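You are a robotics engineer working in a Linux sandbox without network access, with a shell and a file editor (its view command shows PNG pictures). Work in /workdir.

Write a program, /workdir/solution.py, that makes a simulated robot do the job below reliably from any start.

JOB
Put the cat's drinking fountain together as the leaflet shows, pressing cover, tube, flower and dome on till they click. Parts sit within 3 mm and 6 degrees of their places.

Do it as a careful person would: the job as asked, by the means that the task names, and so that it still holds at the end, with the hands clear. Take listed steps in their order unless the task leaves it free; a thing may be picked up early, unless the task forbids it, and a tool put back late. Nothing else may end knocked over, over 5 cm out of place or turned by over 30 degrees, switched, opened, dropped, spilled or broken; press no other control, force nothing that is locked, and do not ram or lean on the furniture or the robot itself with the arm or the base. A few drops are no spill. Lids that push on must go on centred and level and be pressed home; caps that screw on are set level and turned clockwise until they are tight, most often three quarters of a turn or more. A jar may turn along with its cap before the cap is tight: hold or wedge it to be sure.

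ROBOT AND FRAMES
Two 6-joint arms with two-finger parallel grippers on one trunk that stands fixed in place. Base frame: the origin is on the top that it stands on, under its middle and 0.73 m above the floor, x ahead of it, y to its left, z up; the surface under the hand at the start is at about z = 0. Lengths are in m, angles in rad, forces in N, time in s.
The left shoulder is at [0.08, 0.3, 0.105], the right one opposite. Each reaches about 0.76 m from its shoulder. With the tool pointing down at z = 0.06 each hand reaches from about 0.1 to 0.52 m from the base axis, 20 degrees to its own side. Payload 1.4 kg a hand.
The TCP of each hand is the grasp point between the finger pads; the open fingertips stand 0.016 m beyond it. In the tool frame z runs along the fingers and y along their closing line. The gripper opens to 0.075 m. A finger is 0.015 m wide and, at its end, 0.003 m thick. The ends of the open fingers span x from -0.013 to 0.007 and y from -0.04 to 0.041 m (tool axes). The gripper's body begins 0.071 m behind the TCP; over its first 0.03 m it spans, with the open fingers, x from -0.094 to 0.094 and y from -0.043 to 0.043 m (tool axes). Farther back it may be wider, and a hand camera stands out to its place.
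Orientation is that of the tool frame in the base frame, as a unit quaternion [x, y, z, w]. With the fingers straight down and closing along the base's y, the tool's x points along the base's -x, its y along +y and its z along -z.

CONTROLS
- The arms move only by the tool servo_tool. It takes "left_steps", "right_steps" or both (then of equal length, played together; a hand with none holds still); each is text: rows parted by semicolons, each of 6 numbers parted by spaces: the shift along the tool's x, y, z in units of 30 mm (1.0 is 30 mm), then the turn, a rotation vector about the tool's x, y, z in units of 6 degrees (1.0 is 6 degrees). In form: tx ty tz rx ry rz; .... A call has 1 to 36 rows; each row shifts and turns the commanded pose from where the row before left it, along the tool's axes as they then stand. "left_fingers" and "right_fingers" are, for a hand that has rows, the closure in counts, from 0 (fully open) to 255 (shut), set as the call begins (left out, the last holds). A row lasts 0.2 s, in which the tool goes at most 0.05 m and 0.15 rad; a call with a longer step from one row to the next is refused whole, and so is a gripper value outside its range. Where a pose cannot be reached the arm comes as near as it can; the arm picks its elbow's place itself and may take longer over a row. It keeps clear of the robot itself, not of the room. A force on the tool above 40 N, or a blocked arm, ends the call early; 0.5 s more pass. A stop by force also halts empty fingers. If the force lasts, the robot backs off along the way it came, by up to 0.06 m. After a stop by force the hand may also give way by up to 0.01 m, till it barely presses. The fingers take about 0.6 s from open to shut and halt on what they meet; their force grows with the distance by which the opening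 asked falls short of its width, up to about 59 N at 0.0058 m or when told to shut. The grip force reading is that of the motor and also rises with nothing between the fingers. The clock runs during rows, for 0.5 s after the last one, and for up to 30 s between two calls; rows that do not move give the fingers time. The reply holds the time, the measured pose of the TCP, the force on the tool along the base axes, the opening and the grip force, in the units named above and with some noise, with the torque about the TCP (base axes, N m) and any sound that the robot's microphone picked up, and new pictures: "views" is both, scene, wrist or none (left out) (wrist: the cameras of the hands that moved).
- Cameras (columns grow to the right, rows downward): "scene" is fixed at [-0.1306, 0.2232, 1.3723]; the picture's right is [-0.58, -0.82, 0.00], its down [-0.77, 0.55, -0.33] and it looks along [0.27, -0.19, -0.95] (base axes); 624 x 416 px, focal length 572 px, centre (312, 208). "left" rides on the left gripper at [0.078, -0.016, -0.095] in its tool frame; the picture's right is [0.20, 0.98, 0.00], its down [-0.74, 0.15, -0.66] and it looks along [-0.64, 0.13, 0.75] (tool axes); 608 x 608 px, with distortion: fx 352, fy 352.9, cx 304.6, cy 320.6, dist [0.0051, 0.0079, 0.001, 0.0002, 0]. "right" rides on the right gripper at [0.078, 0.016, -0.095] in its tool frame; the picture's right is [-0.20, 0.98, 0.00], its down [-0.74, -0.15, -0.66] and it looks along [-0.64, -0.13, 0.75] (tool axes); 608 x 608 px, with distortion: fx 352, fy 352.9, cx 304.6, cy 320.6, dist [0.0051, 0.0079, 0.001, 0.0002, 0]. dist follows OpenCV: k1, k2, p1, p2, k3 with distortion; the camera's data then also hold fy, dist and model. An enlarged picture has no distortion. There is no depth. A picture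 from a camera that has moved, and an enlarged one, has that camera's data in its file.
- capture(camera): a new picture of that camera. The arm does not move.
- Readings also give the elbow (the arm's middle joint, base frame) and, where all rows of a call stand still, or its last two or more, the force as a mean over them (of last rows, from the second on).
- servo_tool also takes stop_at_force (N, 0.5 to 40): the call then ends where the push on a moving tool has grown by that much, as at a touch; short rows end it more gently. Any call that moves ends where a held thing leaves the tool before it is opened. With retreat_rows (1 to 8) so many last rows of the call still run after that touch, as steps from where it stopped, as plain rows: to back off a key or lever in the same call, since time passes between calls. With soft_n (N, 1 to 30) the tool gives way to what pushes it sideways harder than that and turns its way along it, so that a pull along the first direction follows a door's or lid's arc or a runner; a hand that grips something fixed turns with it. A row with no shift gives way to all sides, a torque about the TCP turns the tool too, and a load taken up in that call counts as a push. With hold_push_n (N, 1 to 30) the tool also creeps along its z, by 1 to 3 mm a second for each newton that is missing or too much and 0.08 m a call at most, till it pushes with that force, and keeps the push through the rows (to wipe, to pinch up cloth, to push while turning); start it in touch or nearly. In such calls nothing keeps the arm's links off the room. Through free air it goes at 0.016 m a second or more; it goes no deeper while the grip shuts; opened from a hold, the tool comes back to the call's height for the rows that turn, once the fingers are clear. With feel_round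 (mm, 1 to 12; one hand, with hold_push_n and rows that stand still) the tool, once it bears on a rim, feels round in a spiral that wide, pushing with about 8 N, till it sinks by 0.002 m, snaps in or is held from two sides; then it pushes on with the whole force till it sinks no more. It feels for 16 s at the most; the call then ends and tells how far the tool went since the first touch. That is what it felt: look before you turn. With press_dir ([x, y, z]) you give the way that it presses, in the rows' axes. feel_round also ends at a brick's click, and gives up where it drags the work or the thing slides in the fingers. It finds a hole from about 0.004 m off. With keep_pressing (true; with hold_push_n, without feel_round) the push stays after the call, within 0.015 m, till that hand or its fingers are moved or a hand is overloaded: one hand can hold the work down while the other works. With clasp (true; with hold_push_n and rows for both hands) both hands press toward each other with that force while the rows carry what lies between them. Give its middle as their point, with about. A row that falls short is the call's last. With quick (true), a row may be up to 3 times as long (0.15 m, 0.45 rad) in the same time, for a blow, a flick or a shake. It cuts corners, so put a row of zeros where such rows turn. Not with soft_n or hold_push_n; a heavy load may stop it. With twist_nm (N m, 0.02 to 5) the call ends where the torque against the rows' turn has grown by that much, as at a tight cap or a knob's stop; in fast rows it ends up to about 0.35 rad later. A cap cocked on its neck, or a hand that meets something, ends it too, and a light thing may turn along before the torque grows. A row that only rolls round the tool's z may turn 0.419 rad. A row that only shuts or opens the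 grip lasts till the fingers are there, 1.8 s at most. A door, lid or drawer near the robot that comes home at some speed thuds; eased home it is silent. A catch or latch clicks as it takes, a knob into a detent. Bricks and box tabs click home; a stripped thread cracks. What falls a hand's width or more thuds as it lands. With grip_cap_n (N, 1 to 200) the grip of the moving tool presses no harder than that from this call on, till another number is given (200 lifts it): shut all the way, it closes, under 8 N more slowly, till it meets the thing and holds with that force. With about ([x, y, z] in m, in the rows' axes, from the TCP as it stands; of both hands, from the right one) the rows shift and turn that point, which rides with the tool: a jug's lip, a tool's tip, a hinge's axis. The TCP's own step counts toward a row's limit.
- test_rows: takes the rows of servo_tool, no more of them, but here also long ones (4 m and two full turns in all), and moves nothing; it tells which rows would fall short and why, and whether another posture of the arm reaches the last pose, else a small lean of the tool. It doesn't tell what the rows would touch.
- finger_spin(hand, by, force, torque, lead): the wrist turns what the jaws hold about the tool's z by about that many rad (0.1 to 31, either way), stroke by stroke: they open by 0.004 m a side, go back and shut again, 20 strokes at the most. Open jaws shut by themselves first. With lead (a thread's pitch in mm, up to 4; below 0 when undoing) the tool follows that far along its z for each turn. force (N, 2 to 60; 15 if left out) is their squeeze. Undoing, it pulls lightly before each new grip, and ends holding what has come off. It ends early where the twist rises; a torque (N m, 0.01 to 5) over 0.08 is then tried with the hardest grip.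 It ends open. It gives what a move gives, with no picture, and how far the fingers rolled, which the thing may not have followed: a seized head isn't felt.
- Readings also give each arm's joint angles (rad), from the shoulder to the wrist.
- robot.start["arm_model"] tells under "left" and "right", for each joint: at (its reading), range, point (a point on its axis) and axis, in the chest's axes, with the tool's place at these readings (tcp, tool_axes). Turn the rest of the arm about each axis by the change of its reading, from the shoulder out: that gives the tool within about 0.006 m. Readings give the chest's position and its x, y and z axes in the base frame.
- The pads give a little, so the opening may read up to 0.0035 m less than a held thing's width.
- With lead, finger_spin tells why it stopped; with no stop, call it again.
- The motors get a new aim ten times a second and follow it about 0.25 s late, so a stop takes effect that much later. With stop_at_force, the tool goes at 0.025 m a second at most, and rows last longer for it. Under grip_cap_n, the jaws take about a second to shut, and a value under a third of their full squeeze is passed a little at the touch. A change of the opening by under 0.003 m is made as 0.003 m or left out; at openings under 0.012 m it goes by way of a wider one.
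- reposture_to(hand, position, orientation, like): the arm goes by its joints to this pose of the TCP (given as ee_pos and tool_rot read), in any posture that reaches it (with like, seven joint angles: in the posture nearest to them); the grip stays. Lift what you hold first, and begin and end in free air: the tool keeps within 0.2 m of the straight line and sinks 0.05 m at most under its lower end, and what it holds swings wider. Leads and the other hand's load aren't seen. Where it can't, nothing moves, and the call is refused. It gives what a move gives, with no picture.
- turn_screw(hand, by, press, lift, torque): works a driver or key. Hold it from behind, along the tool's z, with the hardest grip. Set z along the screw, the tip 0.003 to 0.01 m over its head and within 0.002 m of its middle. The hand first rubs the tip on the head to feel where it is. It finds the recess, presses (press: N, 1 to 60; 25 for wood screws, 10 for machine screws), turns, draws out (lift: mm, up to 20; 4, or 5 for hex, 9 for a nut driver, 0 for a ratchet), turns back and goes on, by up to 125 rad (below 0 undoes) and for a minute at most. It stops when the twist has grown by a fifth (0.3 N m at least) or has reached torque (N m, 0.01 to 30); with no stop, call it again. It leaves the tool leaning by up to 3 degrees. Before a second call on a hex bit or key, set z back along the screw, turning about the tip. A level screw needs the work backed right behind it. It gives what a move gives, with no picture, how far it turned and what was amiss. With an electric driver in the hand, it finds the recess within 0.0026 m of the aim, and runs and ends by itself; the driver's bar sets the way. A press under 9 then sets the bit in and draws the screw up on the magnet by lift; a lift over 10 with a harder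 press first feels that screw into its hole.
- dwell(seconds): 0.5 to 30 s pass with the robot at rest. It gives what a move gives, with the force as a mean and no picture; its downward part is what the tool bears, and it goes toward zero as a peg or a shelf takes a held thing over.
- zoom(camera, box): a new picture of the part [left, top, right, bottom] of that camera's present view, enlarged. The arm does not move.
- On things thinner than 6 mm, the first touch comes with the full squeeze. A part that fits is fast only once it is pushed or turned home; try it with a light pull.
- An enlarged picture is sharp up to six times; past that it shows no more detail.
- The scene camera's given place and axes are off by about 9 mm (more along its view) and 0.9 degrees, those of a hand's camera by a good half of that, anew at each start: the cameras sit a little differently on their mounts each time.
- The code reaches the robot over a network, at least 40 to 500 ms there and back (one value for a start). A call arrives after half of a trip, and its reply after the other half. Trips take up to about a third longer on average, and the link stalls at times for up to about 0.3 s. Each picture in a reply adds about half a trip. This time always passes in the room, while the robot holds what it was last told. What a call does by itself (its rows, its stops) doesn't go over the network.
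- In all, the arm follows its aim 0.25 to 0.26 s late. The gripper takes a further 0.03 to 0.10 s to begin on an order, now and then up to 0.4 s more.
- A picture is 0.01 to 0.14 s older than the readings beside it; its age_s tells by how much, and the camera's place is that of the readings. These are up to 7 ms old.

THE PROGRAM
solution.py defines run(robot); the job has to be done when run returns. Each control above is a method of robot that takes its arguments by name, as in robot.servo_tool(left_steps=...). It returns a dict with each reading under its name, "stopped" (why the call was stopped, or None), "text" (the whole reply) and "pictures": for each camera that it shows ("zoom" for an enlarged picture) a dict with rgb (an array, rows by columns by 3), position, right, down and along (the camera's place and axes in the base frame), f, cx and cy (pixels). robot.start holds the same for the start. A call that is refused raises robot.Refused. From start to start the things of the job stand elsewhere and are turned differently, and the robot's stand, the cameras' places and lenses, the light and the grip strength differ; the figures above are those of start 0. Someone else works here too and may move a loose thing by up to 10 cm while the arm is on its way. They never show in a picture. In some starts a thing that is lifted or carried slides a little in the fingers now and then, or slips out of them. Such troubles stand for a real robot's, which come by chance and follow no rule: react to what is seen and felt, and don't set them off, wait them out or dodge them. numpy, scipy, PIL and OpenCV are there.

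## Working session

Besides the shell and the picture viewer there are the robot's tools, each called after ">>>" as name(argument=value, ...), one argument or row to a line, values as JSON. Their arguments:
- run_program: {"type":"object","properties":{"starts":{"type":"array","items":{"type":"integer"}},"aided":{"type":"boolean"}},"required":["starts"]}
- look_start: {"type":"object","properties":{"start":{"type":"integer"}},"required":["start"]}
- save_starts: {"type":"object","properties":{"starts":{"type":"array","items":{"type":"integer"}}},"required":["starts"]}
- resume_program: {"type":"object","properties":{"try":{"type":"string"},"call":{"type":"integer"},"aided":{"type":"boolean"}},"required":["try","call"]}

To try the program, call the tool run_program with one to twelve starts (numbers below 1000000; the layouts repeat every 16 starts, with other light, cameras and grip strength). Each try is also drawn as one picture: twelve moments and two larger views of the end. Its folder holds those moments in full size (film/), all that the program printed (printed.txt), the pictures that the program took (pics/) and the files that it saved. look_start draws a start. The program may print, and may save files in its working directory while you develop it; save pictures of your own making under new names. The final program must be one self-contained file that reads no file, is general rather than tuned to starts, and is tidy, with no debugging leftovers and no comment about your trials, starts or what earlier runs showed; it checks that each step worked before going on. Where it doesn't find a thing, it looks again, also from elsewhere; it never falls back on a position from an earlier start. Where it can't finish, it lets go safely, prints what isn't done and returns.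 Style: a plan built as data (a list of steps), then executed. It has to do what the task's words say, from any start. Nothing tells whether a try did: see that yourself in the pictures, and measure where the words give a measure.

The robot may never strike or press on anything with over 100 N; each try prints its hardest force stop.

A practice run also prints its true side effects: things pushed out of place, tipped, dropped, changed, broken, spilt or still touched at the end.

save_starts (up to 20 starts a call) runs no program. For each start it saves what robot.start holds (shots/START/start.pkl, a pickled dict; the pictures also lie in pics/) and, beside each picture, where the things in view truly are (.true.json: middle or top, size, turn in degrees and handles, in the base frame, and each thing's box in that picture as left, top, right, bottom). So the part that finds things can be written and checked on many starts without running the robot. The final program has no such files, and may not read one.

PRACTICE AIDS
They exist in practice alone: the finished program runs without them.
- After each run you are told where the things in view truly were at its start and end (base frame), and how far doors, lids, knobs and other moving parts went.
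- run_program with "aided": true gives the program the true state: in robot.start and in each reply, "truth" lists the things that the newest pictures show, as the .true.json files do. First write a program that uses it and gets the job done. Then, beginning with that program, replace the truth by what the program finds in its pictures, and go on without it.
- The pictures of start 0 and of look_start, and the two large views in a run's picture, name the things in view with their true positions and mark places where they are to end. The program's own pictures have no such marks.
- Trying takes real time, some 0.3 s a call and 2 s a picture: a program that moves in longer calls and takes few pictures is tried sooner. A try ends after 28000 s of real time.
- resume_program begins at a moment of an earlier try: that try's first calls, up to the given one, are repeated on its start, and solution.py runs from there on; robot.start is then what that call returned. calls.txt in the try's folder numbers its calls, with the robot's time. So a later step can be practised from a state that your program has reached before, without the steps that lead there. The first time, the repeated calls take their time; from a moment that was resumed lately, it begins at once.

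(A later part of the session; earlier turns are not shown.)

```bash
cd /workdir; sed -n 108,142p src/60_handle.py; cat runs/035_start101/notes.txt | cut -c1-200 | head -220
```

```text
                    clear = space.for_hand(tools[k], hold.opening(spare))
                    if clear > 0.7 * MM:
                        merit = merits[k] + min(clear / (6 * MM), 1) + spare / 32
                        found.append(Grasp(arm, hold, options[k], hold.opening(spare), hovers[k], merit))
                    if clear > 5 * MM or clear < -8 * MM:
                        break
        return sorted(found, key=lambda grasp: -grasp.merit)

    def take(self, thing, grasp):
        """Closes the fingers on a thing, after a last look at it from close by."""
        arm, shape, giver = grasp.arm, thing.shape, grasp.arm.other
        handed = giver.held is thing
        pose = giver.tool @ giver.grip if handed else thing.pose
        arm.failures.append(grasp.posture)
        arm.set_fingers(grasp.opening)
        tool = pose @ inverse(grasp.grip)
        self.travel(arm, grasp.posture, [tool @ frame(0.002 * Z), shifted(tool, 0.025 * Z * (not handed))])
        arm.settle(tool @ BACK, 3 * MM)
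        view = arm.look(surround(shape, pose, 8 * MM))
        view.blockers = [body for body in view.blockers if body[0] is not shape]
        doubt = doubt_of(2.2 * MM, min(3 * DEG, 1 * MM / shape.radius), spin_doubt(shape) / 4,
                         pose[:3, :3], Z * shape.height / 2)
        fit = locate([view], shape, pose, doubt, self.room.solids(thing))
        NOTE("take", thing, fit, [view], between(pose, fit.pose))
        if fit.support < 0.4:
            raise Mishap(f"the {thing.kind} is no longer where it was")
        tool = fit.pose @ inverse(grasp.grip)
        arm.settle(tool @ frame(-0.016 * Z))
        arm.reach(tool)
        NOTE("reached", between(arm.tool, tool))
        if np.linalg.norm(between(arm.tool, tool)[:3]) < 3 * MM:
            arm.set_fingers(*grasp.hold.closing)
        NOTE("gap", arm.gap)
        if abs(arm.gap / MM - grasp.hold.width + 0.5) > 2.6:
            arm.set_fingers(grasp.opening)
#70 t94 STEP survey real 304 cpu 57 rss 364
   basin err[-0.1  0.1 -0. ] tilt 0.0/0
   plate err[ 0.4 -2.   0.9] tilt 0.1/0
   dish err[-0.3 -1.   0.3] tilt 0.2/0
   filter err[ 0.8 -3.6 -0.6] tilt 0.2/0
   filter err[ 0.1  1.5 -0.9] tilt 0.3/0
   foam ring err[-1.1 -0.7  0. ] tilt 0.4/0
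   pump err[-0.4 -0.4  1.1] tilt 0.1/0
   dome err[ 0.7 -0.6  1.8] tilt 4.1/0
   flower err[ 1.1 -0.2  0.5] tilt 0.0/0
   tube err[-0.4 -0.6  0.7] tilt 90.0/90
   cover err[ 0.7 -0.3  1.4] tilt 0.8/0
   impeller err[-0.3  0.7  2.5] tilt 0.6/0
CHECKPOINT survey call 70
#77 t142 inspect pump sup 0.67 n393 err[ 1.1 -0.6  0.4] tilt 0.5/0 pic 1
#82 t155 take pump sup 0.65 n396 err[ 1.7 -2.7  0.2] tilt 0.3/0 pic 2 [ 0.4 -2.2 -0.2 -0.3  0.7  0. ]
#87 t165 reached [-0.6  0.2  0.2  0.   0.  -0.1]
#88 t168 gap 0.0408
#90 t169 grip pump sup 0.69 n341 err[ 2.3 -3.3  0.5] tilt 0.2/0 pic 3 [-1.4 -0.1 -0.1 -0.1  0.3  0. ]
#93 t178 grip pump sup 0.58 n349 err[ 1.6 -0.5  1.7] tilt 0.4/1 pic 4 [ 0.1  1.6  0.4 -0.1  0.  -0.4]
#97 t187 compare r pic 5 0.50/167 0.49/79 [-1.  -0.6 -1.7] [-0.3  1.8 -1.   0.5  0.4 -0. ]
#98 t187 compare l pic 6 0.55/349 0.47/51 [-0.7  1.6 -0.4] [-1.   1.7 -0.3 -0.1  0.2  0. ]
#98 t187 measure [-0.8  1.6 -0.5  0.2  0.3 -0. ] to home [-0.5  1.7 11.3  0.2  0.5  0. ]
#102 t195 compare r pic 7 0.47/166 0.49/80 [-1.  -0.8 -1.7] [-1.5  0.8 -1.2  0.7  0.5  0. ]
#103 t195 compare l pic 8 0.58/355 0.53/51 [-1.3  1.3 -0.7] [-1.9  0.7 -0.7  0.2  0.2 -0. ]
#103 t195 measure [-0.9 -0.9 -0.3  0.2  0.1  0. ] to home [-0.2 -1.2 10.7 -0.4 -0.4 -0. ]
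#103 t195 miss [ 0.9  0.5  1.4 -0.1 -0.2 -0. ]
#108 t206 compare r pic 9 0.59/163 0.52/82 [-1.1 -0.7 -1.6] [-1.   1.1 -0.9  0.6  0.5  0. ]
#109 t206 compare l pic 10 0.60/354 0.51/52 [-1.2  1.3 -0.7] [-1.5  1.  -0.3  0.3  0.2  0. ]
#109 t206 measure [0.3 0.2 0.3 0.1 0.  0. ] to home [ 1.1 -0.7 13.5 -0.7 -0.7 -0. ]
#109 t206 miss [-0.4 -0.  -1.5  0.2  0.1 -0. ]
#110 t208 entered [-0.5  0.1  0.9  0.4  0.5 -0.1] [-2.4, 2.2, -1.9]
#111 t208 compare r pic 11 0.52/133 0.52/75 [-1.2 -0.8 -1.5] [-1.   1.7 -0.8  1.1  0.9 -0. ]
#112 t208 compare l pic 12 0.57/311 0.49/47 [-1.3  1.4 -0.1] [-1.7  1.8  0.4  0.5  0.3 -0. ]
#112 t208 measure [ 0.   0.6  0.2  0.2  0.1 -0. ] to home [-0.5  0.7  1.2  0.6  0.6 -0.1]
#113 t211 set [0.1 0.3 0.1 0.4 0.4 0. ] [5.9, -5.0, 5.5]
#116 t214 compare l pic 13 0.61/351 0.52/48 [-1.2  1.1 -0.9] [ 0.5 -0.2  0.1 -0.3 -0.3 -0. ]
#116 t214 check [ 0.5 -0.2  0.1 -0.3 -0.3 -0. ]
#116 t214 STEP pump True real 552 cpu 68 rss 364
   truth [([0.376, -0.015, 0.032], 0)]
CHECKPOINT pump call 116
#122 t223 inspect impeller sup 0.68 n349 err[1.4 0.8 1.8] tilt 0.5/0 pic 14
#127 t232 take impeller sup 0.66 n353 err[ 1.6 -0.2  1.5] tilt 0.3/0 pic 15 [ 0.2 -0.9 -0.2  0.3  0.1 -0.3]
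#132 t239 reached [ 1.1  0.1  1.8  0.2 -0.3  0.1]
#133 t242 gap 0.0176
#135 t243 grip impeller sup 0.65 n353 err[1.4 0.7 1. ] tilt 4.3/5 pic 16 [-3.1 -2.  -1.4  4.8 -0.5 -1. ]
#140 t265 grip impeller sup 0.66 n355 err[0.1 0.4 1.6] tilt 0.5/1 pic 17 [ 0.3  0.2  0.2 -0.2  0.1 -0.1]
#144 t273 compare l pic 18 0.75/208 0.69/243 [-4.1  1.3 -2.9] [-1.5 -0.9 -1.6  0.4 -0.2  0.2]
#145 t273 compare r pic 19 0.61/353 0.60/313 [-1.5  0.8 -0.9] [-1.3  1.  -0.6  0.2  0.2  0.1]
#145 t273 measure [-1.4  1.  -0.5  0.2  0.   0.1] to home [-1.3  0.9 24.   0.4 -0.  -0.1]
#148 t279 compare l pic 20 0.72/201 0.67/236 [-4.1  1.5 -2.7] [-1.2 -2.2 -1.6  0.1 -0.1  0.3]
#149 t279 compare r pic 21 0.59/352 0.60/324 [-1.1  0.3 -1.2] [-1.1 -0.2 -0.5  0.3  0.3  0. ]
#149 t279 measure [ 0.3 -1.1  0.1 -0.   0.1  0. ] to home [ 1.5 -0.2 21.2  0.5 -0.8  0.1]
#149 t279 miss [-0.7  1.   1.8  0.2 -0.1  0. ]
#151 t283 compare l pic 22 0.73/204 0.67/240 [-4.1  1.5 -2.7] [-1.7 -1.3 -1.8  0.2 -0.   0.3]
#152 t283 compare r pic 23 0.60/353 0.62/334 [-1.5  0.6 -1.1] [-1.5  0.7 -0.7  0.3  0.2 -0.1]
#152 t283 measure [-0.4  0.7 -0.2  0.   0.  -0. ] to home [ 0.4  1.2 23.4  0.9 -0.7 -0. ]
#152 t283 miss [ 0.4 -0.4 -0.4 -0.1 -0.2  0. ]
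#153 t286 entered [ 0.4  1.2 13.4  0.1  0.   0. ] [-0.7, -1.3, 1.7]
#154 t286 compare l pic 24 0.68/181 0.68/206 [-4.2  0.8 -3.1] [-1.8 -1.4 -1.3  0.4  0.3 -0. ]
#155 t286 compare r pic 25 0.57/355 0.57/287 [-1.5  0.3 -0.5] [-1.5  0.5 -0.2  0.4  0.3 -0.1]
#155 t286 measure [-0.1 -0.1  0.4  0.1  0.1 -0.1] to home [ 0.3  1.1 13.8  0.2  0.2 -0.1]
#157 t289 compare l pic 26 0.69/217 0.65/238 [-4.2  1.2 -2.8] [-1.6  0.7 -1.3  2.3  0.1  0.1]
#158 t289 compare r pic 27 0.58/354 0.61/330 [-1.4  0.3 -1.2] [-1.5  0.5 -1.   0.4  0.6  0. ]
#158 t289 measure [ 0.1  0.3 -0.9  0.5  0.1  0. ] to home [ 1.4  1.1 21.9  1.3 -1.1 -0.1]
#158 t289 miss [-0.7 -0.4  1.1 -0.5  0.2  0. ]
#159 t292 entered [ 0.6  0.4 12.6  0.5 -0.1 -0.1] [-1.4, -1.6, 1.8]
#160 t292 compare l pic 28 0.67/194 0.69/208 [-4.2  0.8 -3.1] [-1.8 -1.8 -1.3 -0.3  0.7  0.2]
#161 t292 compare r pic 29 0.57/354 0.57/284 [-1.5  0.2 -0.6] [-1.4  0.6 -0.2  0.4  0.5  0.2]
#161 t292 measure [-0.1 -0.2  1.1 -0.3  0.2  0.1] to home [ 0.5  0.2 13.7  0.1  0.  -0.1]
#165 t300 compare l pic 30 0.74/201 0.69/239 [-4.2  1.1 -2.9] [-2.2 -1.1 -1.7  0.5  0.4  0.4]
#166 t300 compare r pic 31 0.62/353 0.62/315 [-1.7  1.2 -1. ] [-1.9  1.1 -0.6  0.5  0.6  0. ]
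#166 t300 measure [-0.4  0.5 -0.3  0.   0.   0.1] to home [ 0.9  1.4 24.   1.  -0.9  0.1]
#166 t300 miss [-0.1 -0.7 -1.  -0.3  0.   0. ]
#167 t303 entered [-0.3  0.   9.8 -0.3  0.6 -0.1] [-1.4, -1.5, 0.2]
#168 t303 compare l pic 32 0.65/162 0.68/195 [-4.1  1.9 -2.3] [-2.   0.5 -0.3  0.7  0.6  0.1]
#169 t303 compare r pic 33 0.57/331 0.63/241 [-1.4  0.8 -0.5] [-1.7  1.  -0.2  0.8  0.3 -0.1]
#169 t303 measure [ 0.1 -0.1  0.3  0.1  0.  -0.1] to home [-0.2 -0.1 10.2 -0.2  0.6 -0.1]
#170 t305 set [-0.   0.1  4.7 -0.3  0.2 -0.1] [3.9, 3.0, 1.1]
#173 t308 compare r pic 34 0.65/326 0.63/335 [-1.4  1.  -1.2] [ 0.5  0.   0.9  0.6 -0.4 -0.2]
#173 t308 check [ 0.5  0.   0.9  0.6 -0.4 -0.2]
#173 t308 STEP impeller True real 752 cpu 89 rss 364
   truth [([0.376, -0.015, 0.041], 0)]
CHECKPOINT impeller call 173
#179 t318 inspect cover sup 0.75 n360 err[-0.3  1.3  1.7] tilt 0.2/0 pic 35
#186 t339 take cover sup 0.84 n353 err[ 0.7 -2.3  0.9] tilt 0.1/0 pic 36 [ 1.  -3.7 -0.8 -0.2 -0.1  0. ]
#191 t346 reached [-0.6 -0.1  0.7  0.1 -0.2  0.1]
#192 t349 gap 0.0322
#194 t351 grip cover sup 0.73 n278 err[ 1.2 -2.7  1.1] tilt 0.4/0 pic 37 [-1.8  1.5 -1.3  0.  -0.2  0. ]
#197 t357 grip cover sup 0.74 n280 err[1.2 0.1 1.4] tilt 0.5/1 pic 38 [ 0.8 -0.1 -0.1  0.  -0.   0. ]
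#201 t368 compare r pic 39 0.74/38 0.48/122 [-1.7 -1.4 -0.9] [-2.  -0.  -0.1  0.4 -0.2 -0. ]
#202 t368 compare l pic 40 0.79/281 0.68/216 [-1.7  1.1 -0.5] [-1.8  1.  -0.4 -0.   0.   0. ]
#202 t368 measure [-1.6  0.8 -0.8  0.1 -0.1 -0. ] to home [-1.  -0.  13.   0.1 -0.  -0.2]
#206 t376 compare r pic 41 0.79/54 0.49/124 [-1.8 -1.3 -0.8] [-2.2 -0.2 -0.3  0.4 -0.2  0. ]
#207 t376 compare l pic 42 0.77/280 0.68/234 [-2.1  0.8 -0.5] [-2.   1.  -0.7  0.   0.1 -0. ]
#207 t376 measure [-0.1  0.  -0.2  0.   0.   0. ] to home [ 0.4 -1.2 14.1 -1.1 -1.   0.2]
#207 t376 miss [ 0.4  0.3 -0.   0.1 -0.  -0. ]
#208 t379 entered [-0.7 -0.4  0.9  0.2  0.1 -0. ] [-3.0, 3.0, 1.6]
#209 t379 compare r pic 43 0.78/32 0.46/102 [-1.2 -0.5 -1.4] [-2.1 -0.1  0.9  1.  -0.9 -0. ]
#210 t379 compare l pic 44 0.77/280 0.55/126 [-1.6  1.3 -0.6] [-1.4  1.2 -0.6 -0.1 -0.2  0. ]
#210 t379 measure [ 0.3  0.5  0.4  0.  -0.2 -0. ] to home [-0.4  0.1  1.3  0.2 -0.1 -0. ]
#214 t391 push 8 False [-0.3  0.4  0.8  0.2 -0.1 -0. ] [0.9, -0.4, 7.6]
#215 t392 push 13 False [-0.5  0.7  0.3  0.2 -0.1 -0.1] [-2.8, 0.8, 12.5]
#216 t394 push 18 False [-0.6  1.  -0.2  0.3 -0.   0. ] [1.5, -0.7, 17.1]
#217 t395 push 23 False [-0.7  1.5 -0.8  0.4  0.1  0. ] [-0.8, 0.2, 21.3]
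#218 t397   !! None snap
#218 t397 push 28 True [-1.9  3.  -3.8  0.9  0.5  0. ] [-0.7, -0.5, 26.2]
#219 t400 set [ 0.3  0.4  0.   0.1 -0.   0.1] [1.9, -1.8, 4.0]
#222 t403 compare l pic 45 0.77/345 0.66/143 [-1.9  0.7 -0.5] [-0.1  0.   0.2 -0.1  0.  -0. ]
#222 t403 check [-0.   0.   0.2 -0.1  0.  -0. ]
#222 t403 STEP cover True real 1014 cpu 103 rss 364
   truth [([0.376, -0.015, 0.055], 0)]
CHECKPOINT cover call 222
#228 t414 inspect foam ring sup 0.90 n284 err[-0.2  0.6  1.7] tilt 0.2/0 pic 46
#233 t426 take foam ring sup 0.92 n296 err[0.7 0.3 1.4] tilt 0.2/0 pic 47 [ 0.9 -0.2 -0.3  0.3  0.2 -0. ]
#236 t431 reached [ 0.4  0.2  0.8  0.2 -0.2  0. ]
#237 t433 gap 0.0563
#239 t434 grip foam ring sup 0.69 n256 err[1.6 1.8 0.5] tilt 0.8/0 pic 48 [-2.7 -0.3  1.   0.  -0.8 -0. ]
#244 t459 grip foam ring sup 0.67 n256 err[ 3.3 -1.  -0.8] tilt 0.9/0 pic 49 [-0.6  0.1  0.7 -0.  -0.2 -0. ]
#248 t466 compare l pic 50 0.82/103 0.83/155 [-1.5  1.9 -1.7] [-2.8 -1.1 -0.2 -0.4  1.3  0. ]
#249 t466 compare r pic 51 0.67/257 0.69/145 [-1.2  1.3 -1.2] [-1.4  1.2 -1.1 -0.1 -0.1 -0. ]
#249 t466 measure [-3.1  0.2  0.8 -0.2  0.5  0. ] to home [-3.4  1.1 54.6  0.1  0.5  0.1]
#255 t480 compare l pic 52 0.84/95 0.00/9 [-0.  0.  0.] [-0.8 -3.1  2.   1.3 -1.1  0. ]
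#256 t480 compare r pic 53 0.64/264 0.70/188 [-1.5  0.4 -0.9] [-1.   0.9 -0.5  2.1 -2.4  0. ]
#256 t480 measure [ 0.9 -0.1  0.1  0.9 -1.2  0. ] to home [ 1.4  0.7 28.5  1.6 -2.2 -0.1]
#256 t480 miss [-0.8 -0.  -1.5 -1.   1.5  0. ]
#258 t483 compare l pic 54 0.85/92 0.00/8 [ 0. -0.  0.] [-0.4 -2.8  2.1  2.3 -2.2  0. ]
#259 t483 compare r pic 55 0.66/266 0.70/193 [-1.3  0.4 -0.8] [-0.8  1.1 -0.6  3.3 -3.3  0. ]
#259 t483 measure [ 0.5  0.3 -0.3  1.  -1.   0. ] to home [ 0.7  0.9 28.   1.9 -1.9  0.1]
#259 t483 miss [-0.2 -0.3 -1.  -1.2  1.2  0. ]
#261 t487 compare l pic 56 0.84/85 0.08/15 [-0.8  3.5 -5.1] [-0.9  1.3 -3.   3.9 -3.6  0. ]
#262 t487 compare r pic 57 0.66/272 0.77/195 [-1.5  0.5 -0.8] [-0.3  1.9 -0.9  5.1 -4.9  0. ]
#262 t487 measure [ 0.5  0.7 -0.3  1.3 -1.2  0. ] to home [ 1.2  1.7 27.6  1.9 -2.1 -0.1]
#262 t487 miss [-0.6 -1.  -0.6 -1.3  1.4  0. ]
#264 t490 compare l pic 58 0.83/84 0.00/7 [-0. -0.  0.] [ 1.4 -1.1  1.2  6.7 -7.   0. ]
#265 t490 compare r pic 59 0.31/276 0.80/202 [-1.   0.7 -0.9] [ 0.7  2.2 -1.1  6.3 -4.6 -0.1]
#265 t490 measure [0. 0. 0. 0. 0. 0.] to home [ 0.2  0.6 27.4  0.6 -0.6  0.1]
#265 t490 miss [ 0.4  0.1 -0.4  0.  -0.1  0. ]
#266 t493 entered [-0.5 -0.2 14.3 -0.5  0.7 -0. ] [-2.1, -1.6, 0.8]
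#267 t493 compare l pic 60 0.77/85 0.00/0 [ 0. -0.  0.] [ 1.1 -1.2  0.6  5.2 -6.3  0.1]
#268 t493 compare r pic 61 0.75/241 0.82/303 [-1.   0.6 -0.8] [ 0.3  2.1 -2.   5.9 -7.   0.1]
#268 t493 measure [ 0.6  0.3 -0.9  1.3 -1.9  0. ] to home [ 0.   0.1 13.4  0.9 -1.2 -0. ]
#270 t496 set [ 0.6  0.1 -0.5 -0.2 -0.  -0.2] [-0.1, -0.3, 2.9]
#273 t500 compare r pic 62 0.82/224 0.87/355 [-1.1  1.6 -1.1] [ 0.2  0.3  0.3  0.1 -0.  -0. ]
#273 t500 check [ 0.2  0.3  0.3  0.1 -0.  -0. ]
#273 t500 STEP foam ring True real 1252 cpu 125 rss 364
   truth [([0.375, -0.015, 0.033], 0)]
CHECKPOINT foam ring call 273
#279 t508 inspect tube sup 0.82 n211 err[ 2.5 -0.2  1. ] tilt 90.1/90 pic 63
#284 t524 take tube sup 0.89 n221 err[ 2.4 -1.9  1. ] tilt 89.6/90 pic 64 [-0.2 -1.7 -0.3  0.5 -0.3 -0.1]
#287 t530 reached [-0.3 -0.3 -0.9  0.2  0.1 -0.2]
#288 t533 gap 0.0151
#290 t535 grip tube sup 0.81 n169 err[ 2.5 -1.5  0.9] tilt 90.4/90 pic 65 [ 1.4 -0.8  0.2  0.   0.1 -0.9]
#290 t535 meeting [0.17, -0.29, 2.17, 1.09, 0.57, 1.66] [1.12, -0.08, 1.46, 0.98, 1.37, -0.89] 3.6213
#295 t550 grip tube sup 0.81 n166 err[ 1.2 -0.4  2.7] tilt 144.4/144 pic 66 [-1.8  0.4 -0.2  0.  -0.5  0.3]
#300 t560 take tube sup 0.75 n178 err[ 0.7 -1.4  1.6] tilt 144.1/144 pic 67 [-0.6 -1.  -1.1  0.2 -0.2 -0. ]
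#306 t570 reached [ 0.1 -0.6  1.7  0.1 -0.   0.3]
#307 t572 gap 0.015
#310 t576 grip tube sup 0.73 n155 err[ 1.  -1.6  1.6] tilt 36.1/144 pic 68 [-1.8  0.5 -1.  -0.1 -0.4  0. ]
#313 t580 grip tube sup 0.72 n140 err[ 1.2 -2.2  1.5] tilt 1.0/179 pic 69 [-0.6 -0.3  0.1  0.   0.   0.1]
#318 t595 compare l pic 70 0.93/92 0.88/216 [-2.6  5.5 -1.5] [-1.   2.3 -0.4  0.1  0.2  0. ]
#319 t595 compare r pic 71 0.73/140 0.77/300 [-0.8  1.2 -0.7] [-0.8  1.1 -1.  -0.1 -0.  -0. ]
#319 t595 measure [-0.6  1.2 -1.3 -0.1  0.   0. ] to home [ 1.1  2.3 16.4  0.4 -0.2  0. ]
#323 t604 compare l pic 72 0.93/93 0.88/220 [-2.6  5.6 -1.7] [-0.7  1.9 -0.6  0.3  0.2  0. ]
#324 t604 compare r pic 73 0.72/138 0.76/289 [-0.7  0.9 -0.9] [-0.5  0.6 -1.2  0.1 -0.   0. ]
#324 t604 measure [ 0.3 -0.4 -0.1  0.1  0.   0. ] to home [ 0.5 -0.2 16.4  0.7 -0.9  0.1]
#324 t604 miss [-0.3  0.5 -1.4 -0.2  0.3  0. ]
#325 t606 entered [ 0.2 -1.   4.1 -0.4  0.4 -0.1] [-4.8, -2.6, 0.2]
#326 t606 compare l pic 74 0.79/86 0.81/187 [-2.5  5.5 -1.5] [-0.9  2.5  0.1  0.5  0.  -0. ]
#327 t606 compare r pic 75 0.72/149 0.83/248 [-0.8  0.8 -0.6] [-0.7  1.3 -0.5  0.2 -0.2  0. ]
#327 t606 measure [-0.2  0.6  0.6  0.1 -0.1  0. ] to home [ 0.  -0.5  4.7 -0.3  0.4 -0.1]
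#332 t618 push 8 False [-0.5 -0.  -0.1  0.1 -0.   0.2] [0.2, -0.3, 6.3]
#333 t619 push 13 False [-0.4 -0.8 -1.1  0.   0.1  0. ] [-3.2, -2.8, 10.0]
#334 t621   !! None snap
#334 t621 push 18 True [-1.  -0.1 -2.6 -0.1  0.3  0.1] [-2.4, -1.5, 14.1]
#335 t623 set [ 0.1 -0.1 -0.4  0.1  0.2 -0.1] [-3.1, -2.5, 0.9]
#338 t626 compare r pic 76 0.71/187 0.80/247 [-0.8  1.8 -0.6] [-0.2 -0.1  0.5  0.2 -0.3  0. ]
#338 t626 check [-0.2 -0.1  0.4  0.2 -0.2  0. ]
#338 t626 STEP tube True real 1537 cpu 139 rss 364
   truth [([0.375, -0.015, 0.086], 180)]
CHECKPOINT tube call 338
#344 t639 inspect dish sup 0.76 n436 err[ 2.  -1.5  0.6] tilt 0.1/0 pic 77
#349 t650 take dish sup 0.72 n391 err[2.8 0.4 0.1] tilt 0.1/0 pic 78 [ 0.8  1.9 -0.4 -0.  -0.2  1.3]
#354 t657 reached [ 0.1  0.5  2.2  0.1 -0.2 -0.1]
#355 t660 gap 0.037
#357 t661 grip dish sup 0.75 n314 err[ 2.9 -0.1  0.8] tilt 0.4/1 pic 79 [-1.9  1.9 -1.5 -0.2 -0.1  0.2]
#362 t691 grip dish sup 0.73 n315 err[-0.4 -0.5  1. ] tilt 0.5/0 pic 80 [ 0.1  0.3  0.3 -0.1 -0.2 -0.1]
#366 t699 compare r pic 81 0.59/132 0.82/131 [-0.6  1.5 -0.5] [-0.6 -0.5  1.   0.4  0.4 -1.8]
#366 t699 measure [-0.5 -0.3  0.9  0.3  0.3 -1.1] to home [-0.8  0.4 60.4  0.8  0.6 -1.2]
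#369 t707 compare r pic 82 0.50/167 0.87/126 [ 1.4 -0.5 -2.9] [ 1.7  0.4 -0.6  0.3  0.1 -1.3]
#369 t707 measure [ 0.2  0.6 -0.9 -0.  -0.1 -0.1] to home [-0.7  0.7 59.7  0.8  0.5 -0.1]
#374 t717 compare r pic 83 0.53/159 0.90/140 [ 1.3 -0.5 -2.9] [ 1.2 -0.4 -0.4  0.4  0.1 -1.5]
#374 t717 measure [ 0.2 -0.7 -0.1  0.  -0.  -0.1] to home [ 0.1 -0.5 64.3 -0.7 -0.6 -0.1]
#374 t717 miss [-0.3  0.6 -2.3  0.2  0.1 -0. ]
#375 t719 entered [ 0.4 -1.1 53.8  0.2  0.2 -0. ] [-1.5, 1.6, 0.2]
#376 t719 compare r pic 84 0.52/169 0.86/104 [ 1.3 -0.5 -2.9] [ 1.1  0.  -0.4  0.3  0.2 -1.2]
#376 t719 measure [ 0.2  0.3 -0.   0.   0.   0.1] to home [ 0.6 -0.8 53.7  0.2  0.2  0. ]
#378 t723 set [ 1.5 -0.6  0.5 -0.2 -0.3  0. ] [-1.0, 0.5, 1.9]
#381 t726 compare l pic 85 0.66/321 0.70/147 [-1.6  1.4 -0.2] [-1.5  0.5  0.6 -0.2 -0.1  1.3]
#381 t726 check [-1.5  0.5  0.6 -0.2 -0.1  1.3]
#381 t726 STEP dish True real 1804 cpu 166 rss 364
   truth [([0.374, -0.015, 0.072], 0)]
CHECKPOINT dish call 381
#387 t736 inspect filter sup 0.60 n141 err[ 0.2 -1.9  2.1] tilt 0.7/0 pic 86
#392 t744 take filter sup 0.60 n119 err[ 0.6 -2.1  1.4] tilt 0.5/0 pic 87 [ 0.6 -0.3 -0.7 -0.5 -1.1 -0. ]
#397 t751 reached [ 0.8 -0.2 -1.5 -0.3 -0.2 -0.4]
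#398 t754 gap 0.0032
#400 t756 grip filter sup 0.60 n92 err[ 1.5 -1.8  1.9] tilt 0.3/0 pic 88 [ 0.2  0.5  2.  -0.4  0.1  0.1]
#406 t768 grip filter sup 0.55 n91 err[0.7 0.7 0.8] tilt 0.5/1 pic 89 [-0.2  0.1 -0.6 -0.5  0.1 -0.1]
#410 t775 compare l pic 90 0.53/110 0.69/196 [ 2.4  1.8 -0.9] [-0.2  1.5 -0.3  1.4 -0.2  0.5]
#411 t775 compare r pic 91 0.61/93 0.63/186 [-1.1  0.4 -0.9] [-0.3  0.2 -0.5 -0.5  0.   0.6]
#411 t775 measure [ 0.1  0.2 -1.1  0.4 -0.1  0.5] to home [-1.4 -0.5 25.5  0.2  0.   0.6]
#418 t791 compare l pic 92 0.51/108 0.63/201 [ 2.5  2.  -0.9] [-0.6  2.   0.4  0.2 -0.4  0.4]
#419 t791 compare r pic 93 0.58/93 0.60/182 [-1.1  0.4 -0.9] [-1.2  0.5  0.  -0.9 -0.3  0.8]
#419 t791 measure [-0.3  0.1  0.3 -0.4 -0.1  0. ] to home [ 0.   0.5 27.1  1.3 -2.  -0. ]
#419 t791 miss [ 0.5  0.2 -0.   0.3  0.   0. ]
#420 t794 entered [ 0.6  0.7 19.9  0.3 -0.9 -0. ] [-4.3, -2.8, 4.2]
#421 t794 compare l pic 94 0.56/108 0.65/189 [ 2.4  1.9 -0.7] [-0.7  1.6  1.8  1.1 -0.7  0.4]
#422 t794 compare r pic 95 0.56/91 0.68/171 [-0.9  0.5  0.5] [-0.9  0.6  1.5  0.7 -1.3  0.8]
#422 t794 measure [-0.1  0.2  1.6  0.5 -0.4  0. ] to home [ 0.4  0.8 21.5  0.8 -1.3  0. ]
```

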